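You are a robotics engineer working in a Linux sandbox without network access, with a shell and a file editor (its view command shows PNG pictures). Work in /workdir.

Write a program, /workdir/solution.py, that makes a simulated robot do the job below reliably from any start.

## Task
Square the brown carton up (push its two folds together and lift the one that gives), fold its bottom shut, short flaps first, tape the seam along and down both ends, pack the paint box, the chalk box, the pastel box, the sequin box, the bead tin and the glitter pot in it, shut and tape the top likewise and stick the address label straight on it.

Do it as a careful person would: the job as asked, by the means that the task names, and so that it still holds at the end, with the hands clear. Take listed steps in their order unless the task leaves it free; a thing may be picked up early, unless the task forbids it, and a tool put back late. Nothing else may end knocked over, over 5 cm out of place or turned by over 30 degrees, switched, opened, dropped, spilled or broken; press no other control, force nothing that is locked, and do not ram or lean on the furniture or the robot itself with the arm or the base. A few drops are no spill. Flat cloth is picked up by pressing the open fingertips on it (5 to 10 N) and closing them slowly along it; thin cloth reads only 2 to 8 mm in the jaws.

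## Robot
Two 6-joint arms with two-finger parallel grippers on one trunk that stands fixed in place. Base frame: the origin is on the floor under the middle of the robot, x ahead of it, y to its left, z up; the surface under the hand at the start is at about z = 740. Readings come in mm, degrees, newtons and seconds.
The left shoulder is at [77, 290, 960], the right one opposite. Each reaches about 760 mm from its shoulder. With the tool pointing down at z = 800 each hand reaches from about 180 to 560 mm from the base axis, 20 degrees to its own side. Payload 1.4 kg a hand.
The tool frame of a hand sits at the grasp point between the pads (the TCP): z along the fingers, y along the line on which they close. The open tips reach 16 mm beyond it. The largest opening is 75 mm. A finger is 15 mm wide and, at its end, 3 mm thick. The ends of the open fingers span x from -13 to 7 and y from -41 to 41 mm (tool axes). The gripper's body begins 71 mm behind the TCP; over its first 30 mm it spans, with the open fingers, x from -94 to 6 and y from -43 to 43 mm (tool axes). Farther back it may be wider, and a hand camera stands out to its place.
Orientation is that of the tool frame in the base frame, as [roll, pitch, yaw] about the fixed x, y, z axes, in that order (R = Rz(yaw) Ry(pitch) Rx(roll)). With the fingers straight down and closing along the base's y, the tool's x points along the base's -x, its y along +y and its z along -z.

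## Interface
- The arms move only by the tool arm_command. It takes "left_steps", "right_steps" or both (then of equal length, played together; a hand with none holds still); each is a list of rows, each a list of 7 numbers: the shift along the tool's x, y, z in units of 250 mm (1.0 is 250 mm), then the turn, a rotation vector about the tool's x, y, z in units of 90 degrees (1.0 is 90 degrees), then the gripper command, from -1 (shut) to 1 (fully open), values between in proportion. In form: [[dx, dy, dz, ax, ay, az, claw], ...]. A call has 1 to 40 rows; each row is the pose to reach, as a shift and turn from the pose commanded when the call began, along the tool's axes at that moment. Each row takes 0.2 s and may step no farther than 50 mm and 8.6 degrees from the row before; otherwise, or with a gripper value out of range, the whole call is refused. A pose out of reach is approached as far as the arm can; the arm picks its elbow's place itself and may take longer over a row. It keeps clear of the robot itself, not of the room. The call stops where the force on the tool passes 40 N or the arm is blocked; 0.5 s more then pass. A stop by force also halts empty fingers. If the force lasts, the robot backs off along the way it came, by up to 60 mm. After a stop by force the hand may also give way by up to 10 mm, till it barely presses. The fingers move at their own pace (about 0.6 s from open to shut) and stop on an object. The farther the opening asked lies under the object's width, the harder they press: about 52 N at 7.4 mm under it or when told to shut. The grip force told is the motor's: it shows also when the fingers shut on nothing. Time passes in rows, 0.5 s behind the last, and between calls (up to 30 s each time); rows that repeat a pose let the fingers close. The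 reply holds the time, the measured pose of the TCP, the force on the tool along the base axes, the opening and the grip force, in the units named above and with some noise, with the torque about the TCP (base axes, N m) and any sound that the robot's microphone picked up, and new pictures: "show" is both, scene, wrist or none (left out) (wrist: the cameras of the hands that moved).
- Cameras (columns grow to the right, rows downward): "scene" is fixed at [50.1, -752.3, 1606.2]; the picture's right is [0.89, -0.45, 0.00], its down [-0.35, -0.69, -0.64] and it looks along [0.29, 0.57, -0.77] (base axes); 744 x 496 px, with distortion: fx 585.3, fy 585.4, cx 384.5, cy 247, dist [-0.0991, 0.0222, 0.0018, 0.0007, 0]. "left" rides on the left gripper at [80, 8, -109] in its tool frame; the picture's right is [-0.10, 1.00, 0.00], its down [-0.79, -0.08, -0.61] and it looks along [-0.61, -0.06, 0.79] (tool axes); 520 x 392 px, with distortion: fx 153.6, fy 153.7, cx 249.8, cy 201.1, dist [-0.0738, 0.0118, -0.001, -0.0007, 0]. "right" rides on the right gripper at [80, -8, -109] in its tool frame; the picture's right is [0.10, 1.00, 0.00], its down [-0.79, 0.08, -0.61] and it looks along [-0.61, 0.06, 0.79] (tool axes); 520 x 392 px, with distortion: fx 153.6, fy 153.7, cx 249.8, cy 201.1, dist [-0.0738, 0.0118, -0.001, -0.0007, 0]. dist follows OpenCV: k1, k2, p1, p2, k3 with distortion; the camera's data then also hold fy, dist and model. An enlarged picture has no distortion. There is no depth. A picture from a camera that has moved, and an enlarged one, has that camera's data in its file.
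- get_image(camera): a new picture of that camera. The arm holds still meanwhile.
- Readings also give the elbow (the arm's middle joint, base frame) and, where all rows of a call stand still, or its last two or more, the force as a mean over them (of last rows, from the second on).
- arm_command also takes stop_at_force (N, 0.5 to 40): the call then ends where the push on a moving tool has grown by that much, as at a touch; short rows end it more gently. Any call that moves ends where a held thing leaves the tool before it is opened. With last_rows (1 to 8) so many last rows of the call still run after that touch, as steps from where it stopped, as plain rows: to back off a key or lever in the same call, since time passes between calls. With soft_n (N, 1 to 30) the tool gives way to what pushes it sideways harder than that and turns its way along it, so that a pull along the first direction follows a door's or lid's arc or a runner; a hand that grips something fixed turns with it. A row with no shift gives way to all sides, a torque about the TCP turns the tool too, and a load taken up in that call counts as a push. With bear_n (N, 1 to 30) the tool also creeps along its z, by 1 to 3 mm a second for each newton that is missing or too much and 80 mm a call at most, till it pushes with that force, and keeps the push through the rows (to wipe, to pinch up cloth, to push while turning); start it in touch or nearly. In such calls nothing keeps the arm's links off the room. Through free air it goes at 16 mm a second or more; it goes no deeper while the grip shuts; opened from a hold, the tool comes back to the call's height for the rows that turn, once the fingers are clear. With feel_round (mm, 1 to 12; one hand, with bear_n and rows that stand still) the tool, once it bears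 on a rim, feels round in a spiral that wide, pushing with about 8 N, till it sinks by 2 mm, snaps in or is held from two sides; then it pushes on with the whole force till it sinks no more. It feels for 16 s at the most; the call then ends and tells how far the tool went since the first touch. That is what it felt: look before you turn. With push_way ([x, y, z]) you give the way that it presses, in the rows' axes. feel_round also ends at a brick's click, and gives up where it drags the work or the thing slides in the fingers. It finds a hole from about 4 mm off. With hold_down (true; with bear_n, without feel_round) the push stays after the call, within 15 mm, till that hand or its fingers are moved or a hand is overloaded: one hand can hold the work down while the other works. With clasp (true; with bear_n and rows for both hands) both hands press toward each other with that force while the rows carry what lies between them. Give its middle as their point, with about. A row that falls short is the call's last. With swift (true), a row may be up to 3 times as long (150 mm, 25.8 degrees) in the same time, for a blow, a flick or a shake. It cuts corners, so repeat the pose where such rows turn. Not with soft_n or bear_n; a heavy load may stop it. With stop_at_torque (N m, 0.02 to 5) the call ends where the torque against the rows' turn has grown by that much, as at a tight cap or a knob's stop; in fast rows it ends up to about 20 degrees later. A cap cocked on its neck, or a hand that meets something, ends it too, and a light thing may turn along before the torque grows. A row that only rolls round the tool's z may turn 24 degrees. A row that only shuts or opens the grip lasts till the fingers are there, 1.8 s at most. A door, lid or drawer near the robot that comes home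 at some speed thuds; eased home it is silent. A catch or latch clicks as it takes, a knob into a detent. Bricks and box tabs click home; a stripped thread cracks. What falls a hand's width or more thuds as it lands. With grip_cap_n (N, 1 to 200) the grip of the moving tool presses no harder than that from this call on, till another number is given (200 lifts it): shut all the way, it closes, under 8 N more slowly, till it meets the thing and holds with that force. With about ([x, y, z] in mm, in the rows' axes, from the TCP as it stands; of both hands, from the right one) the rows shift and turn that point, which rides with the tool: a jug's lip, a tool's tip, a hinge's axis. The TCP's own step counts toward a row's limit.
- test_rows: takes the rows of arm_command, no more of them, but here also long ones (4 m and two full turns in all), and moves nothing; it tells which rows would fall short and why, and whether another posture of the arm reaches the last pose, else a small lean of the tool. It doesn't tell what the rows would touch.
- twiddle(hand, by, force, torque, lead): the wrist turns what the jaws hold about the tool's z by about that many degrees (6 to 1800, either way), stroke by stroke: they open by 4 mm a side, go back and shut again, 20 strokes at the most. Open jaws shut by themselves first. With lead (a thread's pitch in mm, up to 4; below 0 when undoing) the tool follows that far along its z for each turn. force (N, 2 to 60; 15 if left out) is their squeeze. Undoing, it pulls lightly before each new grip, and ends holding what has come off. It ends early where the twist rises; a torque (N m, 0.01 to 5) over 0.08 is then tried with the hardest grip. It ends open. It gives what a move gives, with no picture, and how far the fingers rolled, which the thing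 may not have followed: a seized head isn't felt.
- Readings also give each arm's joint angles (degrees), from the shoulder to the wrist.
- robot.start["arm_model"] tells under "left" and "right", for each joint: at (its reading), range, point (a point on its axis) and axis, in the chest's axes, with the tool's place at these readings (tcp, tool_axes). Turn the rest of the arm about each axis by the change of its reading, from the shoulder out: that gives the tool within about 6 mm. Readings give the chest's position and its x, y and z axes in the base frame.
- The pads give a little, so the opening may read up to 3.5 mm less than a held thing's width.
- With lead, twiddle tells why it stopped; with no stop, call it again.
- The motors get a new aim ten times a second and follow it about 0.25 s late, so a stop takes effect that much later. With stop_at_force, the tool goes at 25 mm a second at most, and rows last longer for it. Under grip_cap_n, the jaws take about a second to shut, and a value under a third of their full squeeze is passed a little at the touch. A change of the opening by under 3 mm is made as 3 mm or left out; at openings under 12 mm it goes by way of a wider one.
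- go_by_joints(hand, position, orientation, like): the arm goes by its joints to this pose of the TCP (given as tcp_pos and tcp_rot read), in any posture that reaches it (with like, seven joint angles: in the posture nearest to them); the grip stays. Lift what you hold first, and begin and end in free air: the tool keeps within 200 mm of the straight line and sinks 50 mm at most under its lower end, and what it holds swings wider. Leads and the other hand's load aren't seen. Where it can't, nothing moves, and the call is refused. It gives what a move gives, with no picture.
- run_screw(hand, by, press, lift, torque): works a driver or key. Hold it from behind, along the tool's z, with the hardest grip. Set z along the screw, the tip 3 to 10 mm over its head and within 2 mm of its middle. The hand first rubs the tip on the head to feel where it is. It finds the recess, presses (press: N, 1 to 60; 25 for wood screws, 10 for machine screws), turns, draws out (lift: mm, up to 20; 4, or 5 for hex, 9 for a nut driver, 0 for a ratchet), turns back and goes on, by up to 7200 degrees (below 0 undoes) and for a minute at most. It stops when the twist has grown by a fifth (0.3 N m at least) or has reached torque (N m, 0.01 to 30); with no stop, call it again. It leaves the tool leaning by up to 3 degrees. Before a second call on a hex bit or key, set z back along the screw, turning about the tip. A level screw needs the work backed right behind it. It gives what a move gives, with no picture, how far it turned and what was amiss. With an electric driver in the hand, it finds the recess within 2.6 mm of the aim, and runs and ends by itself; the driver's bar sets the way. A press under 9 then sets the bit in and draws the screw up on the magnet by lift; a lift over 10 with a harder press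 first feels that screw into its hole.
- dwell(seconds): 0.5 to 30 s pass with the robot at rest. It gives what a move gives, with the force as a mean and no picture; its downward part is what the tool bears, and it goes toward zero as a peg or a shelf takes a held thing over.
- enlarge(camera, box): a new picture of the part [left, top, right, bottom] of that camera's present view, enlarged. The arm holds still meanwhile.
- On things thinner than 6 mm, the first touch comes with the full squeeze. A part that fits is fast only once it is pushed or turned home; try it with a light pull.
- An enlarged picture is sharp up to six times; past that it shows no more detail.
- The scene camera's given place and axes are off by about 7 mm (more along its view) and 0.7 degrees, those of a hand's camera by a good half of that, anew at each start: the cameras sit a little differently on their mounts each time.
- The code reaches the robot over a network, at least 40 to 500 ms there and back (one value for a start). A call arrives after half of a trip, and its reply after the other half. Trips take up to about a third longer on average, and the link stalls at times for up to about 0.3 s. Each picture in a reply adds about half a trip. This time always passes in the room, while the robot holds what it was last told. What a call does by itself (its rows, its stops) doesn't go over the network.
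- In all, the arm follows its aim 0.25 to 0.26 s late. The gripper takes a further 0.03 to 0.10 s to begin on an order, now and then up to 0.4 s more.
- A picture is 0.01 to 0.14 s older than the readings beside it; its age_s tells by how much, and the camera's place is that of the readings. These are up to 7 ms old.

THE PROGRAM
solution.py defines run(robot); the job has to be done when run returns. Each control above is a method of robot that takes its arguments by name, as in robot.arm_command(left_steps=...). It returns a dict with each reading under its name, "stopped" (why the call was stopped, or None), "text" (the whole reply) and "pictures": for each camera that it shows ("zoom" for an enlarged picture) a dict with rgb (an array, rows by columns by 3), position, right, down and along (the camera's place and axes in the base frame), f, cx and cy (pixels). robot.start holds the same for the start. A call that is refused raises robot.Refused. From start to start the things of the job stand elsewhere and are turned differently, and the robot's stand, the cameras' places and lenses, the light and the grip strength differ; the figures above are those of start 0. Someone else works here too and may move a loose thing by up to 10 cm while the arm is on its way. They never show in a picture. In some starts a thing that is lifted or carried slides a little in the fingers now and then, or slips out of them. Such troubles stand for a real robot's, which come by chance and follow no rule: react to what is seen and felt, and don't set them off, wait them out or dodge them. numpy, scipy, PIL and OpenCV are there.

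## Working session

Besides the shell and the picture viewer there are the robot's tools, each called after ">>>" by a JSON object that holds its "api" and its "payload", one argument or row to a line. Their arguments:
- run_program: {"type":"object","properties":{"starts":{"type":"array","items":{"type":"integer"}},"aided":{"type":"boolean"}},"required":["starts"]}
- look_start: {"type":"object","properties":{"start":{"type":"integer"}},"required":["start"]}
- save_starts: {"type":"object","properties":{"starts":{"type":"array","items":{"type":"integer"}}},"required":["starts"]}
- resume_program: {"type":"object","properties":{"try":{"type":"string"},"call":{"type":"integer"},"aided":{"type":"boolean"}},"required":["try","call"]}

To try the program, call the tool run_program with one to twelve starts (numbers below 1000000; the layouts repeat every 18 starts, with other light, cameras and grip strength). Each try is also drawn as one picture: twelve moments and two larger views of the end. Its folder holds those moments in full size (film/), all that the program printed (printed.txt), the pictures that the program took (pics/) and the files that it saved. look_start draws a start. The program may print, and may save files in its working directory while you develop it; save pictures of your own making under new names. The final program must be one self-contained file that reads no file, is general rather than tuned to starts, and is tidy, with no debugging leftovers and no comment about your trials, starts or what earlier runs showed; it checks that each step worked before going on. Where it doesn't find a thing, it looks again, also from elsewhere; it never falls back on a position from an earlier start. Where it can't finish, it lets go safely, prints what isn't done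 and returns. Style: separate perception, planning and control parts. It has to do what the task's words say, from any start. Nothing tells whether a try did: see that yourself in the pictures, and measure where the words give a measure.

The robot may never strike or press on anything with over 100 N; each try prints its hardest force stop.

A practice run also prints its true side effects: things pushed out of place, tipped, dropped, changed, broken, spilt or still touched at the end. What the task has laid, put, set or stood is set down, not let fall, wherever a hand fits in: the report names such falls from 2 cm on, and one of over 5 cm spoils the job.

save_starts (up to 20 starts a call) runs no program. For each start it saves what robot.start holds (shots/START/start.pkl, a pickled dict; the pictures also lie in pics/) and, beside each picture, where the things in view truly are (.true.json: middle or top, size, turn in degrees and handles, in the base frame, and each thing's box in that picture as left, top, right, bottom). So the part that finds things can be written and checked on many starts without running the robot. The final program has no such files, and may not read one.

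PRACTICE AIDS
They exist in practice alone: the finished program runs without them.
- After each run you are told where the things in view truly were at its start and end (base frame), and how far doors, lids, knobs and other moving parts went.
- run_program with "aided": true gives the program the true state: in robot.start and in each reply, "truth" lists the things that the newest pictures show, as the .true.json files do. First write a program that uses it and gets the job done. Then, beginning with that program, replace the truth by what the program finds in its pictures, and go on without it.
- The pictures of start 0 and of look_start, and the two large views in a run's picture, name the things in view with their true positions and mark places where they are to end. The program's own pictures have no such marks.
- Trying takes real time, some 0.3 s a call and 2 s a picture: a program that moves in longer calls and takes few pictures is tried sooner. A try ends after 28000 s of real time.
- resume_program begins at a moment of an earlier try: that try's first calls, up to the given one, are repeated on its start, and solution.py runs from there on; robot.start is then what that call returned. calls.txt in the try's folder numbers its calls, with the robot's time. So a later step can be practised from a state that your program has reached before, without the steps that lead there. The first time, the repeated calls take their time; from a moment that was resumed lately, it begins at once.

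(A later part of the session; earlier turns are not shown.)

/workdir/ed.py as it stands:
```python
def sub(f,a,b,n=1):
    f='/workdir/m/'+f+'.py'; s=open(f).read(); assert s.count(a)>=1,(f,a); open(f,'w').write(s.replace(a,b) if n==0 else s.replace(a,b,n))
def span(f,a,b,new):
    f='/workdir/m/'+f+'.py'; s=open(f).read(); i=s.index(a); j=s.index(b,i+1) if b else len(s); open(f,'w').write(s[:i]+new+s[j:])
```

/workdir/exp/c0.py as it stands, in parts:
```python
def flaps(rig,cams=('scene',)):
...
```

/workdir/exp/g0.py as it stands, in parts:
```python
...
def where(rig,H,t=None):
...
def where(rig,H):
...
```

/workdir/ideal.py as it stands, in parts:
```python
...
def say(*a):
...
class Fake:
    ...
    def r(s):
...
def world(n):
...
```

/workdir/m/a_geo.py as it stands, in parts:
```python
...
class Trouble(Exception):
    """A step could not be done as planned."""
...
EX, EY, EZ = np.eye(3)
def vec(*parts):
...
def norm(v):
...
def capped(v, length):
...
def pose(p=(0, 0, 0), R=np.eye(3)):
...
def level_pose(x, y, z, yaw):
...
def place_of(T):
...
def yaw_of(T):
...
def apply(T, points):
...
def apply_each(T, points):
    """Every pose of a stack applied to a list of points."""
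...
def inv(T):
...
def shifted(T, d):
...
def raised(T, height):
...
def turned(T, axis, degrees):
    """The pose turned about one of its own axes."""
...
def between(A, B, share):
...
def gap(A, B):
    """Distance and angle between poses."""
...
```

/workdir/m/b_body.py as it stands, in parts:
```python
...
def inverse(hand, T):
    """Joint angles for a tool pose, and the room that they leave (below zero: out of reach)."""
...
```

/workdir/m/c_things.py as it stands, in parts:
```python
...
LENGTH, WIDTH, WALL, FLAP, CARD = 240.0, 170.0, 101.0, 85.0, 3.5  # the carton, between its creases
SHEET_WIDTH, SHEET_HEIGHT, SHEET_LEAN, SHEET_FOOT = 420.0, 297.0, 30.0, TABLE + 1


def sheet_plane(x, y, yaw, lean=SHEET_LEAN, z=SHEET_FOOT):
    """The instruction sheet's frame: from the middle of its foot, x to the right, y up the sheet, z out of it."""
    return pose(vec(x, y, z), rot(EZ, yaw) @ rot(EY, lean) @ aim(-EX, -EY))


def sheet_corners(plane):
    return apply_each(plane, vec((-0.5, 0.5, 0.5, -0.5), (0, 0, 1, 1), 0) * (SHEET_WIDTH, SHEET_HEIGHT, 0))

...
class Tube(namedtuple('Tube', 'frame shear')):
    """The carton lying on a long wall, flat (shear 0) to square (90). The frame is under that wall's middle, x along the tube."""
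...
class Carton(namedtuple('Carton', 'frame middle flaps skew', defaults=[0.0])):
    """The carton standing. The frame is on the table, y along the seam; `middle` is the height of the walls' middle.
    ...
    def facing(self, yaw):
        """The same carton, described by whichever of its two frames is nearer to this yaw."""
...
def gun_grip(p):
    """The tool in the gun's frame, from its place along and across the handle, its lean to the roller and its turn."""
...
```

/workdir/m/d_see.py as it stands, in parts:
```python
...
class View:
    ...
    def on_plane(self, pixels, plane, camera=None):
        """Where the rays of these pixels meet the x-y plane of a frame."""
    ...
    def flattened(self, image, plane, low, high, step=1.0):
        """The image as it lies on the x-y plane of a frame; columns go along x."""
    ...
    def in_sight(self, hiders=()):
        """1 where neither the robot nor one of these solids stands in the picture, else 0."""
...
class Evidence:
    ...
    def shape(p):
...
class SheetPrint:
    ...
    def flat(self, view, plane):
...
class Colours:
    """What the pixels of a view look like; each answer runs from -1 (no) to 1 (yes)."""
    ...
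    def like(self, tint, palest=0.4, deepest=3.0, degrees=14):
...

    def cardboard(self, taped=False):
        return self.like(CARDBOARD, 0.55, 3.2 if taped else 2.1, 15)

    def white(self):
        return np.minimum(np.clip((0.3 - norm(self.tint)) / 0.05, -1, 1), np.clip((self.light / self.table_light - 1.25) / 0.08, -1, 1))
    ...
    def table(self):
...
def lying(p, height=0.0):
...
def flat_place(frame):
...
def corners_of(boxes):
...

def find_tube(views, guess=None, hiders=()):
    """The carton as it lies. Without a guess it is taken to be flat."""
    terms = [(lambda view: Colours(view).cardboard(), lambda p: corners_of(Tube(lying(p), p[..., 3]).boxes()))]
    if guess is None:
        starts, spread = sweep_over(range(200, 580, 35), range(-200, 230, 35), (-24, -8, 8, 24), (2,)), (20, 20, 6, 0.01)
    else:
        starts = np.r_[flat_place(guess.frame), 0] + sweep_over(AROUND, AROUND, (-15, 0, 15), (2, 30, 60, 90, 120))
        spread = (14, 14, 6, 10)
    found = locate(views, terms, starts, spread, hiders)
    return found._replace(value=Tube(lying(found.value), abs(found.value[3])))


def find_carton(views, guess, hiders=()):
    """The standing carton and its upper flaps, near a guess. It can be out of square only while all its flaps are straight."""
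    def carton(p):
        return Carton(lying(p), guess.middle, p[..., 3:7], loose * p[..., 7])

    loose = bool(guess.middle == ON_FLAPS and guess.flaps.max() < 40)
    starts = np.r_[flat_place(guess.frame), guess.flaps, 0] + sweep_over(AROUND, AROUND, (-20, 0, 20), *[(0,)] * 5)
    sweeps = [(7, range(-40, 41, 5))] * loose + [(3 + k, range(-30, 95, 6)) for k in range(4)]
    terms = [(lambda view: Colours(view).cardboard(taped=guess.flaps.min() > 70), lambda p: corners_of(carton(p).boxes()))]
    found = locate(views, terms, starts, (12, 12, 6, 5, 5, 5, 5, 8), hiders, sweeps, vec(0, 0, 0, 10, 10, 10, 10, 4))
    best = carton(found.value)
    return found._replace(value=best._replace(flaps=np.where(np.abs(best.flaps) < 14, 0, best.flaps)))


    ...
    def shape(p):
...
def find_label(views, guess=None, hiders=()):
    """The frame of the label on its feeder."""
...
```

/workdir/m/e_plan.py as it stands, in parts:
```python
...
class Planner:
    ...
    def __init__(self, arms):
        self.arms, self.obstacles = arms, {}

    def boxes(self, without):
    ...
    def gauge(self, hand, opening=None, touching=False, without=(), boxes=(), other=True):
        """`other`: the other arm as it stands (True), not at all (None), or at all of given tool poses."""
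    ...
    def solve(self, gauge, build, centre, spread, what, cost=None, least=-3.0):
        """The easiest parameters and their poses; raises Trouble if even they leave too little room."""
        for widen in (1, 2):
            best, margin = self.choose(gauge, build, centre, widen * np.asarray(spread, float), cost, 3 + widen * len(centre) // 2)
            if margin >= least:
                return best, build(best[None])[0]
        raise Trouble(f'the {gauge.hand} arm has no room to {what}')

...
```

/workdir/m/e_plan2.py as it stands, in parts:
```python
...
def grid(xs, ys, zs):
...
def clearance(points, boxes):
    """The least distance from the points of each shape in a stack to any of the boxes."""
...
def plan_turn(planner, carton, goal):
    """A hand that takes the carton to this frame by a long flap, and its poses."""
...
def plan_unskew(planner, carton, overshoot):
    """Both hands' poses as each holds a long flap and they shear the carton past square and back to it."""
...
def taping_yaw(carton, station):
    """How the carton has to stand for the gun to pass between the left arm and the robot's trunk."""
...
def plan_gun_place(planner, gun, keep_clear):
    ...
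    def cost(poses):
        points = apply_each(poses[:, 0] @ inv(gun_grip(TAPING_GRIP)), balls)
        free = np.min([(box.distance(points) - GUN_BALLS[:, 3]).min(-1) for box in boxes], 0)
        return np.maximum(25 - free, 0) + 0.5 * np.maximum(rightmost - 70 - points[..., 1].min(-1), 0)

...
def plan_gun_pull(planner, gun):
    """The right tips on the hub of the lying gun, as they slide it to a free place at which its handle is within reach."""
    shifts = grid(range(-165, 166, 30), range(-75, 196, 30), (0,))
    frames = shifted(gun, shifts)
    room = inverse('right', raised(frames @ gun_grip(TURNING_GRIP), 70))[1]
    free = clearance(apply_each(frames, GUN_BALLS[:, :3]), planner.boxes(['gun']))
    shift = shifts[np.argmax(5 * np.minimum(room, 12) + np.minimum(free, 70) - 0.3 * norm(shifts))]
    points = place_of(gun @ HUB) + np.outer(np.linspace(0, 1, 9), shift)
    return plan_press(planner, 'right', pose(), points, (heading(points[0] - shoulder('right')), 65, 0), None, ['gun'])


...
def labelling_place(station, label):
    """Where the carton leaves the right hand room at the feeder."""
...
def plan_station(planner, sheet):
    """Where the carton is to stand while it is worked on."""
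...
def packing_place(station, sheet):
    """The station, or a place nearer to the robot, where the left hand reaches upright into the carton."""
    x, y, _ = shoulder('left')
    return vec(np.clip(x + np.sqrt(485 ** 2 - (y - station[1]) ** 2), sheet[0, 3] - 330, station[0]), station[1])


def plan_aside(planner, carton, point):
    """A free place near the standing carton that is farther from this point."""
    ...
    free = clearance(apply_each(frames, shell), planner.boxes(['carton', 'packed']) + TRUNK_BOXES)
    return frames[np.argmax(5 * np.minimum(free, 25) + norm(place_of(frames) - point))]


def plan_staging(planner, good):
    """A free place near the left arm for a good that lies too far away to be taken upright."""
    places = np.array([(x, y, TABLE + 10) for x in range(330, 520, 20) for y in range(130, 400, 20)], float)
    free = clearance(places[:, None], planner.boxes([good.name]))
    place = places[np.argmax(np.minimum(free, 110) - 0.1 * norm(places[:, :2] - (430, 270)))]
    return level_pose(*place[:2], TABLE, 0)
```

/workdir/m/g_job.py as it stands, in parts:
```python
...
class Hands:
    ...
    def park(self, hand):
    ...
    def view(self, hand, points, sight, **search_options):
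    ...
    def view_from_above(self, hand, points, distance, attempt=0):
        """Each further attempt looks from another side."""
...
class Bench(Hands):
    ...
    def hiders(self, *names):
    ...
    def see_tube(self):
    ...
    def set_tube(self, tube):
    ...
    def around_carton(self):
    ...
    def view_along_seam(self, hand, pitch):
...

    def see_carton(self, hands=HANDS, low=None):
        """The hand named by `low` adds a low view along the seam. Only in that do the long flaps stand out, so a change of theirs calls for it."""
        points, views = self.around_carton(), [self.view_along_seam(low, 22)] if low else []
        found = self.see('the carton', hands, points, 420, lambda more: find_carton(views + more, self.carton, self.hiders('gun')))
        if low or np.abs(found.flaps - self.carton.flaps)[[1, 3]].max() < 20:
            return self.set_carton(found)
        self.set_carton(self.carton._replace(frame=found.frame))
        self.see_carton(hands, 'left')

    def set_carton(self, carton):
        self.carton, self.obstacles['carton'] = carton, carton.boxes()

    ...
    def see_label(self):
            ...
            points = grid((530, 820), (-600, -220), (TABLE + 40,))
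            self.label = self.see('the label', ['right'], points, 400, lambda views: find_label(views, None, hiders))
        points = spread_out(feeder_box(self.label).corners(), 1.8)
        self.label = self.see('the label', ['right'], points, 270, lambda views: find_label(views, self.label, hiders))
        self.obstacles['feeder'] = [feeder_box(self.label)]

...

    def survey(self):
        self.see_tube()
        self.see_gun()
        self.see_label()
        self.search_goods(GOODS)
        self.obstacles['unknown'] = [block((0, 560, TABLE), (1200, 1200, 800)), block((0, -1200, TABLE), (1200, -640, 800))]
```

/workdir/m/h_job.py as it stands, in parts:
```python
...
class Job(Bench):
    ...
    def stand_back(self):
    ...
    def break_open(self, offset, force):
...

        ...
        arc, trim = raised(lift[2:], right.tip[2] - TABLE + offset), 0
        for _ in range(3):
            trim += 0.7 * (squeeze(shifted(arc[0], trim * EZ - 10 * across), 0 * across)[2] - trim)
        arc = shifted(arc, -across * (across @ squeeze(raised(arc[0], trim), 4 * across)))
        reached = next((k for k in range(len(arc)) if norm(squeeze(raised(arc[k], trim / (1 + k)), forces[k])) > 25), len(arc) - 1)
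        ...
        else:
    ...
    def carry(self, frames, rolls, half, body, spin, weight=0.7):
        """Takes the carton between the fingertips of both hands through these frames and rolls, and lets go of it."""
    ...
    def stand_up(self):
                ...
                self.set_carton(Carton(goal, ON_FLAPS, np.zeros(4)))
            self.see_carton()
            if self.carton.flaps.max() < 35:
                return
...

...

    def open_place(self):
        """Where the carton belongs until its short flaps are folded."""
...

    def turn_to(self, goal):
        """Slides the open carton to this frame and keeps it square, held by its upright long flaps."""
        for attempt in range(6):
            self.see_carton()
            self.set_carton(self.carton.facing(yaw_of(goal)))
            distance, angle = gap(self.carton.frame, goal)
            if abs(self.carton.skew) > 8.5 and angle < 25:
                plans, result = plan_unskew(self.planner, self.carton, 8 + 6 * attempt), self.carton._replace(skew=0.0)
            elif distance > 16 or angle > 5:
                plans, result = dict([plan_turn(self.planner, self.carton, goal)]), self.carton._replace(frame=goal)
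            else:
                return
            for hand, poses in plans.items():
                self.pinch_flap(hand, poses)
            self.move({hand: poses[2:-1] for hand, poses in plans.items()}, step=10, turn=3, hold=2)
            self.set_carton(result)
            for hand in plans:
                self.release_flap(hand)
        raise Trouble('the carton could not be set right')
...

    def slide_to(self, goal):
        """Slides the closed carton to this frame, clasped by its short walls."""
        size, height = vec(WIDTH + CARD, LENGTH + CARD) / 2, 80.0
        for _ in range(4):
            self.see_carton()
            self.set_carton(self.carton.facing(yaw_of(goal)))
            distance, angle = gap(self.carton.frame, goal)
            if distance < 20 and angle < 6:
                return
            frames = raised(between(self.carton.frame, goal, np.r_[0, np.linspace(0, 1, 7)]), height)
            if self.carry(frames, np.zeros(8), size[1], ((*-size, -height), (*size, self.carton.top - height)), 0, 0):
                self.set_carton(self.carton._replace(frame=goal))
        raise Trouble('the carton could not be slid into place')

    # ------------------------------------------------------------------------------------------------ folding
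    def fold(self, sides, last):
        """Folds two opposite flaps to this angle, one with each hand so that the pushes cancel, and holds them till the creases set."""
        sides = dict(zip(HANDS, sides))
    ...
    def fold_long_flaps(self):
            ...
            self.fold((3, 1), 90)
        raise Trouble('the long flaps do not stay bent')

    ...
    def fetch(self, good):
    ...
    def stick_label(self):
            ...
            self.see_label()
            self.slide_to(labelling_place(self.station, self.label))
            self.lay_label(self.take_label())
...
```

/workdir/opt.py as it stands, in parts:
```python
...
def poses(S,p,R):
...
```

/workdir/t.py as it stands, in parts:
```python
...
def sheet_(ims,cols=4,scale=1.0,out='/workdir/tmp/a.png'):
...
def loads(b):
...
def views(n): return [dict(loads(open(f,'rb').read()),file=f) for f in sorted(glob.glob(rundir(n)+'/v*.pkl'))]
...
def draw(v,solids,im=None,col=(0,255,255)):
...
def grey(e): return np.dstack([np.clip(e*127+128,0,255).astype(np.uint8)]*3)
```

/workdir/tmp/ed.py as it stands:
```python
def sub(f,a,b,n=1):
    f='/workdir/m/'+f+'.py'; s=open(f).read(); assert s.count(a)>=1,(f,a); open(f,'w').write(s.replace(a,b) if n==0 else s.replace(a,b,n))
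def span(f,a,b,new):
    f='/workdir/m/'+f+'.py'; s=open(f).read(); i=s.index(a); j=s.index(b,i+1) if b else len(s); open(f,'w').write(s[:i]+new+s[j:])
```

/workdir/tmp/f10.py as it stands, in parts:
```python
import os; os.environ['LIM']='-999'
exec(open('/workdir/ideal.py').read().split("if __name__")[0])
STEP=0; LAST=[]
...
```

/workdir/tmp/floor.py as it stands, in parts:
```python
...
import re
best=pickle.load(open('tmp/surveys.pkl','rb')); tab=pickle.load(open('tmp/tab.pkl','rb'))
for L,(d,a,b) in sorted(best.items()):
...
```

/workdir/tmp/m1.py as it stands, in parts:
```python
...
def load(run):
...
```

```bash
cd /workdir && cp -r m m_091 && ./py - <<'E'
from ed import *
# --- the table's edges
sub('c_things',"SHEET_WIDTH, SHEET_HEIGHT, SHEET_LEAN, SHEET_FOOT = 420.0, 297.0, 30.0, TABLE + 1\n",
'''SHEET_WIDTH, SHEET_HEIGHT, SHEET_LEAN, SHEET_FOOT = 420.0, 297.0, 30.0, TABLE + 1


class Edges(namedtuple('Edges', 'near left')):
    """The x of the table's near edge, and the y of its left one."""

    def margin(self, points):
        """How far the points of each shape in a stack stay within the edges."""
        return np.minimum(points[..., 0] - self.near, self.left - points[..., 1]).min(-1)
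''')
sub('d_see','''def find_tube(views, guess=None, hiders=()):
    """The carton as it lies. Without a guess it is taken to be flat."""
    terms = [(lambda view: Colours(view).cardboard(), lambda p: corners_of(Tube(lying(p), p[..., 3]).boxes()))]
''','''def find_edges(views):
    """The table reaches as far as a band of bare, grey top shows."""
    low, high, step = vec(100, -300), vec(520, 800), 5
    seen, bare = np.sum([[view.flattened(view.in_sight() * layer, pose(TABLE * EZ), low, high, step)
                          for layer in (1, Colours(view).table() > 0)] for view in views], 0)
    xs, ys = (np.flatnonzero(cv2.morphologyEx(np.uint8((bare > 0.4 * seen + 0.1).mean(axis) > 0.12), cv2.MORPH_OPEN, np.ones((9, 1))))
              for axis in (0, 1))
    if not len(xs) or not len(ys):
        raise Trouble('the table was not found')
    return Edges(low[0] + step * xs[0], low[1] + step * ys[-1])


def cardboard(view, edges, taped=False):
    """Marks cardboard. Beyond the table's near edge, dark brown may as well be the floor."""
    colours = Colours(view)
    pixels = np.dstack(np.meshgrid(*map(np.arange, colours.light.shape[::-1])))
    floor = (view.on_plane(pixels, pose(TABLE * EZ))[..., 0] < edges.near + 5) & (colours.light < 0.7 * colours.table_light)
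    return np.minimum(colours.like(CARDBOARD, 0.55, 3.2 if taped else 2.1, 15), np.where(floor, 0.1, 1))


def find_tube(views, edges, guess=None, hiders=()):
    """The carton as it lies. Without a guess it is taken to be flat."""
    terms = [(lambda view: cardboard(view, edges), lambda p: corners_of(Tube(lying(p), p[..., 3]).boxes()))]
''')
sub('d_see','''    def cardboard(self, taped=False):
        return self.like(CARDBOARD, 0.55, 3.2 if taped else 2.1, 15)

''','')
sub('d_see',"def find_carton(views, guess, hiders=()):","def find_carton(views, edges, guess, hiders=()):")
sub('d_see',"lambda view: Colours(view).cardboard(taped=guess.flaps.min() > 70)","lambda view: cardboard(view, edges, guess.flaps.min() > 70)")
E
grep -n "cardboard\|find_carton\|find_tube\|packing_place\|plan_station" m/*.py dev.py id* exp/*.py | grep -v "^m/d_see" | cut -c1-160; cat id; sed -n 80,140p dev.py
```

```text
m/e_plan2.py:411:def plan_station(planner, sheet):
m/e_plan2.py:419:def packing_place(station, sheet):
m/g_job.py:172:        self.set_tube(self.see('the carton', HANDS, points, 430, lambda views: find_tube(views, self.tube, self.hiders('gun'))))
m/g_job.py:191:        found = self.see('the carton', hands, points, 420, lambda more: find_carton(views + more, self.carton, self.hiders('gun')))
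m/h_job.py:146:                self.station = plan_station(self.planner, self.sheet)
m/h_job.py:181:        return level_pose(*packing_place(self.station, self.sheet), TABLE, PACKING_YAW)
ideal.py:33:    global taped_shares,find_label_over_carton,find_tube,find_carton,find_gun,find_label,find_good,find_grip,STEP
ideal.py:36:    find_tube=lambda v,g=None,h=():F(g or tube); find_carton=lambda v,g,h=():F(g); find_gun=lambda v,g=None,h=():F(gun if g is None else g)
#!/bin/bash
# ./id layoutsA layoutsB [until]
cd /workdir; timeout 560 ./py ideal.py $1 $3 > tmp/i1.txt 2>&1 & timeout 560 ./py ideal.py $2 $3 > tmp/i2.txt 2>&1; wait; cut -c1-220 tmp/i1.txt tmp/i2.txt
    f=_locate(*a,**k)
    if VERBOSE or (f.agreement<0.6 and len(f.value)!=3): say('     fit',f.value.round(),'%.2f %.2f'%f[1:])
    return f
class FRESH: pass
FRESH = FRESH(); FRESH.packed = []; FRESH.reaches = dict.fromkeys(GOODS, 0); FRESH.label_laid = False
def checkpoint(job, name, index):
    R = job.rig.robot; R.states[name] = (R.n, dumps((job, index, R.truth))); pickle.dump(R.states, open('states.pkl', 'wb'))
def run(robot):
    global RESUME, UNTIL
    if RESUMES:
        RESUME = min(RESUMES, key=lambda r: sum(norm(place_of(a.read) - robot.start.get(h + '_tcp_pos', place_of(a.read))) for h, a in loads(zlib.decompress(base64.b64decode(r[1])))[0].arms.items()))
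        UNTIL = RESUME[2] or UNTIL
    robot = Rec(robot); first = k = 0; t0 = time.time()
    if RESUME: job, first, robot.truth = loads(zlib.decompress(base64.b64decode(RESUME[1])), robot)
    else: job = Job(robot)
    for _a in job.arms.values(): vars(_a).setdefault('way_back', None)
    for _k, _v in vars(Job.__new__(Job) if 0 else FRESH).items(): vars(job).setdefault(_k, _v)
    try:
        steps = job.steps()
        for k in range(first, len(steps)):
            checkpoint(job, str(k), k); robot.tag = str(k)
            if UNTIL is not None and k >= UNTIL: break
            say('== %d %s  call %d t %.0f real %.0f' % (k, steps[k][0], robot.n, robot.t, time.time() - t0))
            if not job.attempt(*steps[k]): checkpoint(job, 'e', k); return
        else: checkpoint(job, str(len(steps)), len(steps))
        if 'experiment' in globals(): experiment(job); checkpoint(job, 'x', k)
    except Exception: say(traceback.format_exc()); print('EXC', traceback.format_exc()[-300:]); checkpoint(job, 'e', k)
    finally:
        say('== end call %d t %.0f real %.0f views %d' % (robot.n, robot.t, time.time() - t0, robot.views)); pickle.dump(robot.log, open('log.pkl', 'wb'))
def folds(job):
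    t={}
    for c in ('right','left'): t.update({k['name']:k for k in job.rig.robot.get_image(camera=c).get('truth') or []})
    o=[]
    for h,n in (('right','brown carton right wall'),('left','brown carton left wall')):
        k=t.get(n)
        if k: p=vec(*k['pivot']); p=2*vec(*k['centre'])-p if h=='right' else p; o.append('%s %s s=%.1f'%(h[0],apply(inv(job.arms[h].tool),p).round(),k['now']))
    say('    FOLDS',*o)
WATCH = None; SNAP = 0
_hmove = Hands.move
def hmove(self, paths, **k):
    try: _hmove(self, paths, **k)
    finally:
        R = self.rig.robot
        if WATCH and WATCH[0] <= R.n <= WATCH[1]:
            t = {}
            for c in ('right', 'left', 'scene'):
                t.update({k['name']: k for k in R.get_image(camera=c).get('truth') or []})
                if 'brown carton left wall' in t and 'brown carton right wall' in t: break
            say('     W', R.n, tcarton(t))
            if SNAP: snap(self, np.mean([a.tip for a in self.arms.values() if a.hand in paths], 0), SNAP)
Hands.move = hmove
```

```bash
cd /workdir && ./py - <<'E'
from ed import *
sub('d_see',"low, high, step = vec(100, -300), vec(520, 800), 5","low, high, step = vec(100, -600), vec(520, 700), 5")
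sub('d_see',"(bare > 0.4 * seen + 0.1).mean(axis) > 0.12)","(bare > 0.4 * seen + 0.1).mean(axis) > 0.1)")
sub('e_plan',"        self.arms, self.obstacles = arms, {}\n","        self.arms, self.obstacles, self.edges = arms, {}, None\n")
sub('g_job',"        self.set_tube(self.see('the carton', HANDS, points, 430, lambda views: find_tube(views, self.tube, self.hiders('gun'))))",
"        find = partial(find_tube, edges=self.planner.edges, guess=self.tube, hiders=self.hiders('gun'))\n        self.set_tube(self.see('the carton', HANDS, points, 430, find))")
sub('g_job',"        found = self.see('the carton', hands, points, 420, lambda more: find_carton(views + more, self.carton, self.hiders('gun')))",
"        find = partial(find_carton, edges=self.planner.edges, guess=self.carton, hiders=self.hiders('gun'))\n        found = self.see('the carton', hands, points, 420, lambda more: find(views + more))")
sub('g_job','''    def survey(self):
        self.see_tube()
''','''    def survey(self):
        halves = {hand: grid((130, 520), (0, 580 * SIDE[hand]), (TABLE,)) for hand in HANDS}
        self.planner.edges = find_edges([self.view_from_above(hand, half, 430) for hand, half in halves.items()])
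        say('   edges', self.planner.edges)
        self.see_tube()
''')
# label in shadow
sub('g_job',"lambda views: find_label(views, None, hiders))","lambda views: find_label(views, None, hiders), 0.2)")
sub('g_job',"lambda views: find_label(views, self.label, hiders))","lambda views: find_label(views, self.label, hiders), 0.3)")
# gun stays on the table
sub('e_plan2',"        return np.maximum(25 - free, 0) + 0.5 * np.maximum(rightmost - 70 - points[..., 1].min(-1), 0)",
"        on_table = planner.edges.margin(apply(poses[:, :1] @ inv(gun_grip(TAPING_GRIP)), GUN_CENTRE))\n        return np.maximum(25 - free, 0) + 2 * np.maximum(75 - on_table, 0) + 0.5 * np.maximum(rightmost - 70 - points[..., 1].min(-1), 0)")
sub('e_plan2',"    free = clearance(apply_each(frames, GUN_BALLS[:, :3]), planner.boxes(['gun']))\n    shift =",
"    balls = apply_each(frames, GUN_BALLS[:, :3])\n    free = np.minimum(clearance(balls, planner.boxes(['gun'])), 70) + 2 * np.minimum(planner.edges.margin(balls), 0)\n    shift =")
sub('e_plan2',"5 * np.minimum(room, 12) + np.minimum(free, 70) - 0.3 * norm(shifts)","5 * np.minimum(room, 12) + free - 0.3 * norm(shifts)")
# staging on the table
sub('e_plan2','''    places = np.array([(x, y, TABLE + 10) for x in range(330, 520, 20) for y in range(130, 400, 20)], float)
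    free = clearance(places[:, None], planner.boxes([good.name]))
''','''    places = grid(range(290, 520, 20), range(90, 400, 20), (TABLE + 10,))
    free = np.minimum(clearance(places[:, None], planner.boxes([good.name])), 3 * planner.edges.margin(places[:, None]) - 30)
''')
sub('e_plan2','''def packing_place(station, sheet):''','''def packing_place(station, edges):''')
sub('e_plan2',"sheet[0, 3] - 330, station[0])","edges.near + 55, station[0])")
sub('h_job',"packing_place(self.station, self.sheet)","packing_place(self.station, self.planner.edges)")
sub('e_plan2',"    return frames[np.argmax(5 * np.minimum(free, 25) + norm(place_of(frames) - point))]",
"    free = np.minimum(free, planner.edges.margin(place_of(frames)[:, None]) - 30)\n    return frames[np.argmax(5 * np.minimum(free, 25) + norm(place_of(frames) - point))]")
# turn_over, turn_to, slide_to
span('h_job',"        for _ in range(3):\n            self.see_carton()\n            grasp = turned(self.carton.facing(45)","    def open_place",
'''        for _ in range(4):
            if self.carton.middle == ON_BOTTOM:
                return self.turn_to(self.open_place())
            self.see_carton()
            grasp = turned(self.carton.facing(45).frame, EZ, -90)
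            goal = level_pose(*self.station, TABLE, -18)
            down = ON_BOTTOM + FLIP_OFFSET
            frames = np.concatenate([raised(grasp, height + vec(0, 25)), raised(goal, vec(*[185] * 11, down + 25, down - 3))])
            rolls = -np.r_[0, 0, np.linspace(0, 150, 11), 150, 150]
            if self.carry(frames, rolls, size[1], ((*-size, -height), (*size, down)), 15):
                self.set_carton(Carton(turned(goal, EZ, 90), ON_BOTTOM, np.zeros(4)))
        raise Trouble('the carton could not be taken by its sides')

''')
span('h_job',"    def turn_to(self, goal):","            for hand, poses in plans.items():\n                self.pinch_flap",
'''    def turn_to(self, goal):
        """Slides the open carton to this frame and keeps it square, held by its upright long flaps.

        A flap bends before the carton follows it, so a pull that has fallen short is repeated to a point beyond the goal.
        """
        beyond = None
        for attempt in range(6):
            self.see_carton()
            self.set_carton(self.carton.facing(yaw_of(goal)))
            distance, angle = gap(self.carton.frame, goal)
            if abs(self.carton.skew) > 8.5 and angle < 25:
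                plans, result = plan_unskew(self.planner, self.carton, 8 + 6 * attempt), self.carton._replace(skew=0.0)
            elif distance > 16 + 3 * attempt or angle > 5:
                beyond = np.zeros(3) if beyond is None else capped(beyond + 0.8 * place_of(goal - self.carton.frame), 28)
                plans, result = dict([plan_turn(self.planner, self.carton, shifted(goal, beyond))]), self.carton._replace(frame=goal)
            else:
                return
''')
span('h_job',"    def slide_to(self, goal):","    # ------------------------------------------------------------------------------------------------ folding",
'''    def slide_to(self, goal, tolerance):
        """Slides the carton to this frame, clasped by its short walls, or bottom up by its long ones."""
        turn, height = -90 * (self.carton.middle == ON_FLAPS), self.carton.middle + 27
        size = (vec(LENGTH, WIDTH) if turn else vec(WIDTH, LENGTH)) / 2 + CARD / 2
        for _ in range(4):
            self.set_carton(self.carton.facing(yaw_of(goal)))
            distance, angle = gap(self.carton.frame, goal)
            if distance < tolerance and angle < 0.3 * tolerance:
                return
            frames = turned(raised(between(self.carton.frame, goal, np.r_[0, np.linspace(0, 1, 7)]), height), EZ, turn)
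            if self.carry(frames, np.zeros(8), size[1], ((*-size, -height), (*size, self.carton.top - height)), 0, 0):
                self.set_carton(self.carton._replace(frame=goal))
            self.see_carton()
        raise Trouble('the carton could not be slid into place')

''')
span('h_job',"        for _ in range(4):\n            self.see_carton(low='left')\n            if self.carton.flaps[[1, 3]].min() > 43","        raise Trouble('the long flaps do not stay bent')",
'''        place = level_pose(*self.station, TABLE, taping_yaw(self.carton, self.station))
        for _ in range(4):
            self.see_carton(low='left')
            bent = self.carton.flaps[[1, 3]]
            if bent.max() < 25:
                self.turn_to(place)
            else:
                self.slide_to(place, 32)
            if bent.min() > 43:
                return
            self.fold((3, 1), 90)
''')
sub('h_job',"            self.slide_to(labelling_place(self.station, self.label))","            self.see_carton()\n            self.slide_to(labelling_place(self.station, self.label), 20)")
E
head -20 m/a_geo.py; cat ideal.py | sed -n 1,70p; for d in runs/087* runs/091*; do grep -A3 "^== \(6\|16\) " $d/dev.txt >/dev/null; done
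```

```text
"""Squares a flat carton up, tapes its bottom, packs it, tapes its top and labels it, with two arms.

Parts: geometry, the robot's body, the things of the job, perception, planning, control, and the job itself.
Lengths are in mm, angles in degrees, forces in N; poses are 4 x 4 matrices in the base frame.
"""
import itertools
import re
from collections import namedtuple

import cv2
import numpy as np
from scipy.optimize import least_squares
from scipy.spatial.transform import Rotation


class Trouble(Exception):
    """A step could not be done as planned."""


# ====================================================================================================== geometry
# offline: the whole job in an ideal world, to see whether everything can be planned
exec(open("/workdir/t.py").read())
import traceback
src=open('/workdir/dry2.py').read()
L=pickle.load(open('/workdir/tmp/layouts.pkl','rb'))
_d=lambda *a:None
def say(*a):
    if a[0] in ("   stage",) or a[0]=="   pick" and a[1]<-5: print(STEP,*a)
class Fake:
    n=0; fresh={}
    class Refused(Exception): pass
    def __init__(s,n):
        s.start=pickle.load(open(f'/workdir/shots/{n}/start.pkl','rb')); s.T={}; s.o={'left':75,'right':75}; s.m={}; s.calls=s.pics=s.rows=0; s.width=None
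        for h in s.o: s.T[h]=pose(s.start[h+'_tcp_pos'],Rotation.from_euler('xyz',s.start[h+'_tcp_rot'],degrees=True).as_matrix()); s.m[h]=inv(s.T[h])@camera_pose(s.start['pictures'][h])
    def r(s):
        d=dict(stopped=None,text='t: 0',t=0); s.calls+=1
        for h,T in s.T.items():
            a=s.job.arms[h]; T=s.real.get(h,T) if hasattr(s,'real') else T
            d.update({h+'_tcp_pos':T[:3,3],h+'_tcp_rot':Rotation.from_matrix(T[:3,:3]).as_euler('xyz',degrees=True),h+'_wrist_force':[0,0,0],h+'_opening':s.o[h]})
        return d
    def arm_command(s,**k):
        for h in s.T:
            if h+'_steps' in k:
                w=np.array(k[h+'_steps']); P=pose(w[:,:3]*250,from_rotvec(w[:,3:6]*90)); d,a=gap(np.concatenate([pose()[None],P[:-1]]),P); s.rows+=len(w)
                if d.max()>50 or a.max()>8.6 or len(w)>40: print('ROW TOO LONG',d.max(),a.max(),len(w),STEP)
                s.T[h]=s.T[h]@P[-1]; s.o[h]=max(37.5*(w[-1,6]+1),s.width(h))
        return s.r()
    def go_by_joints(s,hand,position,orientation,**k): return s.r()
    def __getattr__(s,n):
        if n=='real': raise AttributeError
        return lambda **k:s.r()
def world(n):
    global taped_shares,find_label_over_carton,find_tube,find_carton,find_gun,find_label,find_good,find_grip,STEP
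    t=L[n]; t.setdefault('red tape gun',dict(centre=[L[n]['address label']['centre'][0]-240,-400,0],yaw=30)); R=Fake(n); job=R.job=Job(R); F=lambda v:Found(v,1,1); P=lambda k,z,d=0:level_pose(*t[k]['centre'][:2],z,t[k]['yaw']+d)
    tube=Tube(P('brown carton',TABLE,90),2); gun=P('red tape gun',TABLE+GUN_LYING)@pose((141.5,-50.5,0))
    find_tube=lambda v,g=None,h=():F(g or tube); find_carton=lambda v,g,h=():F(g); find_gun=lambda v,g=None,h=():F(gun if g is None else g)
    find_label=lambda v,g=None,h=():F(P('address label',815,90)); find_good=lambda v,good,guess=None,reach=0,hiders=():F(P(good.name,TABLE) if guess is None else guess)
    find_label_over_carton=lambda v,c,g,d:F(g)
    taped_shares=lambda v,c:[1]
    find_grip=lambda v,tool,g:g
    def look(hand,points): R.pics+=1
    job.rig.look=look
    def width(h):
        a=job.arms[h]; p=place_of(a.goal); c=[0]
        if a.load.weight and R.o[h]>0: return R.o[h] if a.asked_opening==0 else 0
        if h=='right' and job.gun is not None and norm(apply(inv(job.gun),p)-(-192,32.5,0))<15: c.append(21)
        c+=[g.size[1 if g.round or abs(f[:3,1]@a.goal[:3,1])>0.7 else 0]-1 for g,f in job.goods.items() if h=='left' and job.obstacles[g.name] and norm(p-place_of(f))<45]
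        if job.carton is not None and any(job.carton.flap_box(k).distance(p[None])[0]<2 for k in(1,3)): c.append(3)
        if job.label is not None and hasattr(job,'pinch'): c.append(0.3)
        return max(c)
    R.width=width
    mv=job.rig.move
    def ideal_move(paths,**o):
        s=mv(paths,**o)
        for h in paths: a=job.arms[h]; a.read=a.sent
        for h,a in job.arms.items(): a.tool=a.goal
        return s
    job.rig.move=ideal_move
    edge=SHEETS[n]; job.sheet=sheet_plane(*edge); job.obstacles['sheet']=sheet_boxes(job.sheet); job.obstacles['unknown']=[block((140,-900,TABLE),(1200,900,850))]
    for a in job.arms.values(): a.adrift=False
    return job,R
SHEETS=pickle.load(open('/workdir/tmp/sheets.pkl','rb'))
_solve=Planner.solve; MARG={}
def solve(self,gauge,build,centre,spread,what,cost=None,least=-3.0):
    b,P=_solve(self,gauge,build,centre,spread,what,cost,-99); q,room=inverse(gauge.hand,P); m=(room.min()-4,gauge(q).min())
    if min(m)<least:
        try: b,P=_solve(self,gauge,build,centre,spread,what,cost,least); q,room=inverse(gauge.hand,P); m=(room.min()-4,gauge(q).min())
        except Trouble: pass
    if min(m)<LIM: print('   ',STEP,gauge.hand[0],what,'room %.0f@%d free %.0f@%d'%(m[0],room.argmin(),m[1],gauge(q).argmin()),b.round(),q[room.argmin()].round() if m[0]<0 else '')
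    return b,P
```

```bash
cd /workdir && sed -i 's/^from collections import namedtuple$/from collections import namedtuple\nfrom functools import partial/' m/a_geo.py && ./py - <<'E'
import re,pickle
tab=pickle.load(open('tmp/tab.pkl','rb')); sh=pickle.load(open('tmp/sheets.pkl','rb'))
rows=[(round(float(sh[L][0])),round(float(sh[L][1])),int(tab[L][0]),int(tab[L][2])) for L in sorted(tab)]
print(rows)
s=open('dev.py').read()
s=s.replace("    for _a in job.arms.values(): vars(_a).setdefault('way_back', None)\n","    for _a in job.arms.values(): vars(_a).setdefault('way_back', None)\n    if 'edges' not in vars(job.planner): job.planner.edges = Edges(*min(%r, key=lambda r: norm(place_of(job.sheet)[:2] - r[:2]))[2:]) if job.sheet is not None else None\n"%(rows,))
open('dev.py','w').write(s)
s=open('ideal.py').read()
s=s.replace("global taped_shares,","global find_edges,taped_shares,").replace("find_tube=lambda v,g=None,h=():F(g or tube); find_carton=lambda v,g,h=():F(g);","e=pickle.load(open('/workdir/tmp/tab.pkl','rb'))[n]; find_edges=lambda v:Edges(e[0],e[2]); find_tube=lambda v,edges,guess=None,hiders=():F(guess or tube); find_carton=lambda v,edges,guess,hiders=():F(guess);")
open('ideal.py','w').write(s)
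E
sed -n 70,100p ideal.py
cat > tmp/floortest.py <<'E'
from t import *
import re
tab=pickle.load(open('tmp/tab.pkl','rb'))
for n,calls,guess in (((91,61),(364,377,385,393),(350,-100,-27)),((91,70),(400,424,448),(406,-40,-27))):
    V={int(f['file'][-7:-4]):f for f in views(n)}; e=tab[n[1]%18]
    for c in calls:
        vs=[V[k]['view'] for k in sorted(V) if k<=c][-2:]
        for E_ in (Edges(-1e4,0),Edges(e[0],e[2])):
            f=find_carton(vs,E_,Carton(lying(vec(*guess)),ON_BOTTOM,np.zeros(4))); print(n,c,E_.near,flat_place(f.value.frame),f.value.flaps,'%.2f %.2f'%f[1:])
E
./py - < tmp/floortest.py
```

```text
[(539, -149, 155, 310), (577, -144, 200, 315), (603, -63, 195, 415), (646, 9, 245, 465), (641, -166, 245, 310), (567, 19, 200, 500), (619, 52, 195, 515), (702, -91, 295, 365), (658, -2, 295, 460), (588, -90, 195, 365), (588, -40, 200, 415), (546, 6, 160, 465), (633, 8, 245, 510), (537, -95, 160, 365), (538, -140, 155, 315), (598, 10, 245, 415), (665, -60, 245, 415), (626, 40, 245, 515)]
    return b,P
Planner.solve=solve; LIM=float(os.environ.get('LIM',-1))
if __name__=='__main__':
    for n in map(int,sys.argv[1].split(',')):
        job,R=world(n); t0=time.time(); print('layout',n)
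        for STEP,(name,f) in list(enumerate(job.steps()))[1:int(sys.argv[2]) if len(sys.argv)>2 else None]:
            try: f()
            except Exception as e: print('  FAIL',STEP,name,repr(e),[ (x.name,x.lineno) for x in traceback.extract_tb(e.__traceback__)][1:]); break
        print('  station',job.station,'calls',R.calls,'rows',R.rows,'pics',R.pics,'%.0fs'%(time.time()-t0))
(91, 61) 364 -10000.0 [334.5 -94.8 -48.5] [  0.    0.  -22.1   0. ] 0.72 0.97
(91, 61) 364 295.0 [378.2 -92.2 -27.6] [0. 0. 0. 0.] 0.87 0.98
(91, 61) 377 -10000.0 [377.2 -93.1 -27.9] [0. 0. 0. 0.] 0.95 0.98
(91, 61) 377 295.0 [378.  -93.  -27.8] [0. 0. 0. 0.] 0.88 0.98
(91, 61) 385 -10000.0 [329.7 -94.5 -54.1] [  0.    0.  -44.5   0. ] 0.71 0.89
(91, 61) 385 295.0 [378.5 -93.1 -27.5] [0. 0. 0. 0.] 0.88 0.98
(91, 61) 393 -10000.0 [315.6 -87.9 -61. ] [  0.   24.1 -35.9 -24. ] 0.78 0.92
(91, 61) 393 295.0 [377.4 -94.6 -28.2] [0. 0. 0. 0.] 0.89 0.98
(91, 70) 400 -10000.0 [426.4 -42.8 -28.2] [0. 0. 0. 0.] 0.93 0.98
(91, 70) 400 245.0 [426.4 -42.8 -28.2] [0. 0. 0. 0.] 0.93 0.98
(91, 70) 424 -10000.0 [427.  -47.9 -27. ] [0. 0. 0. 0.] 0.93 0.98
(91, 70) 424 245.0 [427.  -47.9 -27. ] [0. 0. 0. 0.] 0.93 0.98
(91, 70) 448 -10000.0 [421.1 -48.9 -27.8] [ 0.  19.1  0.   0. ] 0.92 0.97
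(91, 70) 448 245.0 [421.1 -48.9 -27.8] [ 0.  19.1  0.   0. ] 0.92 0.97
```

```bash
cd /workdir && cat > tmp/f2.py <<'E'
from t import *
n=(91,70)
V={int(f['file'][-7:-4]):f for f in views(n)}; E_=Edges(245,415); ims=[]
vs=[V[k]['view'] for k in sorted(V) if k<=448][-2:]
f=find_carton(vs,E_,Carton(lying(vec(406,-40,-27)),ON_BOTTOM,np.zeros(4)))
for v in vs:
    ims+=[draw(v,corners_of(f.value.boxes())),draw(v,corners_of(f.value._replace(flaps=np.zeros(4)).boxes()),grey(cardboard(v,E_)),(255,0,0))]
sheet_(ims,2,1.0)
E
./py - < tmp/f2.py
```

```text
(no output)
```

View /workdir/tmp/a.png

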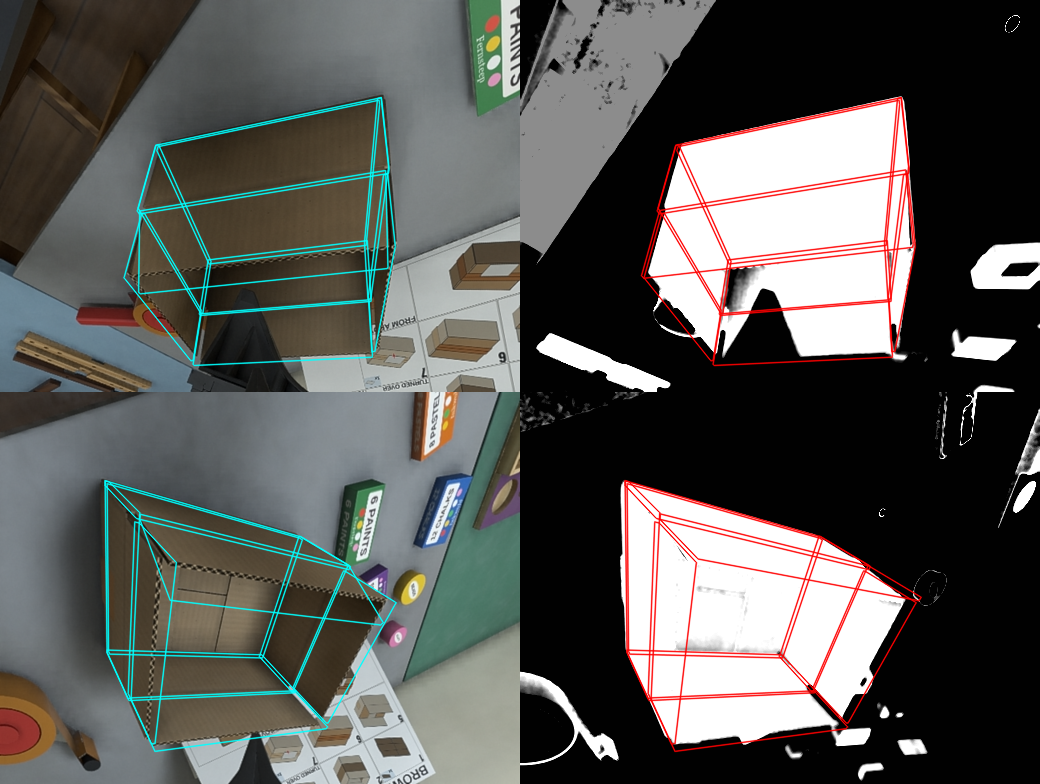

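```bash
cd /workdir && ./py - <<'E'
from ed import *
span('g_job',"    def see_carton(self","    def set_carton",
'''    def see_carton(self, hands=HANDS, low=None):
        """The hand named by `low` adds a low view along the seam. Only that tells the long flaps' angles well."""
        points, views = self.around_carton(), [self.view_along_seam(low, 22)] if low else []
        find = partial(find_carton, edges=self.planner.edges, guess=self.carton, hiders=self.hiders('gun'))
        found = self.see('the carton', hands, points, 420, lambda more: find(views + more))
        flaps = found.flaps if low else np.where((0, 1, 0, 1), self.carton.flaps, found.flaps)
        self.set_carton(found._replace(flaps=flaps))
        if np.abs(found.flaps - flaps).max() > 24:
            self.see_carton(hands, 'left')

''')
E
cat > tmp/slide.py <<'E'
exec(open('/workdir/ideal.py').read().split("if __name__")[0])
LIM=-3
rng=np.random.default_rng(0)
for n in map(int,sys.argv[1].split(',')):
    job,R=world(n); STEP=1; job.survey(); job.station=plan_station(job.planner,job.sheet)
    for middle in (ON_FLAPS,ON_BOTTOM):
      for d in ((-60,-62,5),(45,45,-5),(-35,35,10),(35,-35,-10)):
        c=Carton(pose(),middle,vec(90,55,90,55)); yaw=taping_yaw(c,job.station); goal=level_pose(*job.station,TABLE,yaw)
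        if job.station[0]+d[0]>job.sheet[0,3]-140: continue
        job.set_carton(c._replace(frame=level_pose(*(job.station+d[:2]),TABLE,yaw+d[2]))); STEP=(n,middle,d)
        try: job.slide_to(goal,32)
        except Exception as e: print('FAIL',STEP,repr(e)); job.stand_back()
E
(timeout 500 ./py tmp/slide.py 0,11 > tmp/i1.txt 2>&1 & timeout 500 ./py tmp/slide.py 7,16 > tmp/i2.txt 2>&1; wait; cut -c1-200 tmp/i1.txt tmp/i2.txt)
```

```text
    (0, 136.5, (-60, -62, 5)) r clasp the carton room -14@0 free -2@0 [ -3. -26.  -3.   4.   7.] [-38.  22. 122.  98.  29. -65.]
    (0, 53.25, (-60, -62, 5)) l clasp the carton room -13@6 free -40@0 [-45. -25.   0.   3. -16.] [ 49.  41. 160. -97.  86.  44.]
Traceback (most recent call last):
  File "/workdir/tmp/slide.py", line 5, in <module>
    job,R=world(n); STEP=1; job.survey(); job.station=plan_station(job.planner,job.sheet)
          ~~~~~^^^
  File "<string>", line 35, in world
  File "<string>", line 34, in <lambda>
KeyError: 'brown carton'
Traceback (most recent call last):
  File "/workdir/tmp/slide.py", line 5, in <module>
    job,R=world(n); STEP=1; job.survey(); job.station=plan_station(job.planner,job.sheet)
          ~~~~~^^^
  File "<string>", line 35, in world
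  File "<string>", line 34, in <lambda>
KeyError: 'brown carton'
```

```bash
cd /workdir && ./py - <<'E'
from t import *
L=pickle.load(open('/workdir/tmp/layouts.pkl','rb')); best=pickle.load(open('tmp/surveys.pkl','rb'))
for n in range(18):
    d,a,b=best[n]; tr={}
    for f in sorted(glob.glob(d+'/v*.pkl'),reverse=True):
        if int(f.split('/v')[-1][:-4])<=b: tr.update(loads(open(f,'rb').read())['truth'])
    miss=[k for k in tr if k not in L.setdefault(n,{})]; L[n].update({k:tr[k] for k in miss}); 
    if 'brown carton' in miss or 'brown carton' not in L[n]: print(n,'brown carton' in L[n],end='; ')
pickle.dump(L,open('/workdir/tmp/layouts.pkl','wb'))
E
(timeout 500 ./py tmp/slide.py 11,13 > tmp/i1.txt 2>&1 & timeout 500 ./py tmp/slide.py 7,16,5 > tmp/i2.txt 2>&1; wait; cut -c1-200 tmp/i1.txt tmp/i2.txt)
```

```text
11 True; 12 True; 15 True; 16 True;     (11, 53.25, (-35, 35, 10)) l clasp the carton room -20@7 free -34@6 [  1. -67. -26.  -9.  -5.] [  15.   52.  161. -104.   45.   78.]
    (13, 136.5, (-60, -62, 5)) r clasp the carton room -14@2 free -17@0 [-11.  11.   5.   8.   6.] [-19. -18. 185. -52.  32.  56.]
```

```bash
cd /workdir && ./py - <<'E'
from ed import *
sub('a_geo','''    """A step could not be done as planned."""
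''','''    """A step could not be done as planned."""


class NoRoom(Trouble):
    """A move could not be planned; nothing has moved."""
''')
sub('e_plan',"raise Trouble(f'the {gauge.hand} arm has no room to {what}')","raise NoRoom(f'the {gauge.hand} arm has no room to {what}')")
span('h_job',"    def slide_to(self, goal, tolerance):","    # ------------------------------------------------------------------------------------------------ folding",
'''    def slide_to(self, goal, tolerance):
        """Slides the carton to this frame, clasped by its short walls or its long ones. If neither can be clasped, it stays."""
        clasps = [(0, vec(WIDTH + CARD, LENGTH + CARD) / 2), (-90, vec(LENGTH + CARD, WIDTH + CARD) / 2)]
        clasps, height = clasps[::-1 if self.carton.middle == ON_FLAPS else 1], self.carton.middle + 27
        for _ in range(6):
            self.set_carton(self.carton.facing(yaw_of(goal)))
            distance, angle = gap(self.carton.frame, goal)
            if distance < tolerance and angle < 0.3 * tolerance or not clasps:
                return
            turn, size = clasps[0]
            frames = turned(raised(between(self.carton.frame, goal, np.r_[0, np.linspace(0, 1, 7)]), height), EZ, turn)
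            try:
                if self.carry(frames, np.zeros(8), size[1], ((*-size, -height), (*size, self.carton.top - height)), 0, 0):
                    self.set_carton(self.carton._replace(frame=goal))
            except NoRoom:
                clasps.pop(0)
            self.see_carton()
        raise Trouble('the carton could not be slid into place')

''')
E
grep -n "o.__module__\|Trouble" dev.py | head -3; LIM=-6 ./id 0,14,7 8,13,16 | cut -c1-170
```

```text
12:        if isinstance(o, type) and globals().get(o.__name__) is o and o.__module__ == Trouble.__module__: return o.__name__
layout 0
9    pick -24.5212457931777 52 [ -1.5   1.9 -56.9]
9    stage -22.993846943625904 52 [ -0.7   3.1 -56.9]
9    stage 11.965275278812264 52 [-10.8  12.4 -54.6]
12    pick -35.91096131302155 52 [  1.  -14.1 -55.2]
12    stage 5.547265621212366 52 [  6.6 -26.3 -50.1]
  station [ 391.1 -100. ] calls 528 rows 5427 pics 139 183s
layout 14
9    pick -8.045266673083992 52 [ -8.3   3.  -56.3]
9    stage 0.3930284373275015 52 [-14.5  -2.7 -55.1]
  station [ 390. -110.] calls 490 rows 5017 pics 131 140s
layout 7
11    pick -239.4383423264535 45 [  0.1   1.9 -57. ]
11    stage 2.2769901214449675 60 [ 43.5   5.6 -36.4]
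  station [ 425. -100.] calls 490 rows 5056 pics 133 114s
layout 8
11    pick -94.40679428046433 45 [ 16.6  -6.4 -54.1]
11    stage 10.733772092736473 45 [ 35.9 -11.8 -42.7]
12    pick -6.203374573542831 52 [ 10.4 -10.7 -55. ]
  station [425. -40.] calls 506 rows 5204 pics 135 156s
layout 13
9    pick -15.195961774501221 52 [ -4.8  11.9 -55.5]
9    stage -9.970457453930276 52 [ -7.8  25.1 -50.6]
9    stage -7.025208418735648 52 [ -8.9  28.5 -48.5]
9    stage -4.274504514368303 52 [-12.5  33.3 -44.6]
  FAIL 9 pack the chalk box Trouble('no free way for the left arm') [('<lambda>', 19), ('pack', 467), ('fetch', 479), ('bring_nearer', 495), ('put', 516), ('go', 40)]
  station [389. -60.] calls 278 rows 2931 pics 77 118s
layout 16
13    pick -15.14126018193663 42 [  7.3 -10.  -55.6]
13    stage 6.35801928753348 42 [ 26.7 -14.7 -48.2]
  station [425. -40.] calls 503 rows 5130 pics 133 138s
```

```bash
cd /workdir && cat > tmp/dbg13.py <<'E'
exec(open('/workdir/ideal.py').read().split("if __name__")[0])
LIM=-6
job,R=world(13); STEP=1; job.survey(); job.station=plan_station(job.planner,job.sheet)
job.set_carton(Carton(pose(),ON_BOTTOM,np.zeros(4))); job.set_carton(job.carton._replace(frame=job.open_place())); job.park('left'); job.park('right')
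job.obstacles[GOODS[0].name]=[]; job.packed=[GOODS[0]]
for g in GOODS: print(g.name,flat_place(job.goods[g]))
print('stage',flat_place(plan_staging(job.planner,GOODS[1])),job.planner.edges,flat_place(job.carton.frame))
try: job.fetch(GOODS[1])
except Exception as e:
    print(repr(e)); tb=e.__traceback__
    while tb.tb_next: tb=tb.tb_next
    f=tb.tb_frame.f_locals; q,room=inverse('left',np.stack([f['arm'].goal,f['goal']])); print(q,room,f['gauge'](q),place_of(f['arm'].goal),place_of(f['goal']),flat_place(job.carton.frame))
E
./py tmp/dbg13.py
```

```text
paint box [571. 250.  89.]
chalk box [205. 190. -68.]
pastel box [222. 298.  24.]
sequin box [ 498.  208. -178.]
bead tin [422. 286.  13.]
glitter pot [413. 191.  -7.]
stage [290. 190.   0.] Edges(near=np.float64(160.0), left=np.float64(365.0)) [385. -60. -27.]
1    pick -15.195961774501221 52 [ -4.8  11.9 -55.5]
1    stage -9.970457453930276 52 [ -7.8  25.1 -50.6]
1    stage -7.025208418735648 52 [ -8.9  28.5 -48.5]
1    stage -5.204799782915174 52 [-16.8  26.4 -47.6]
```

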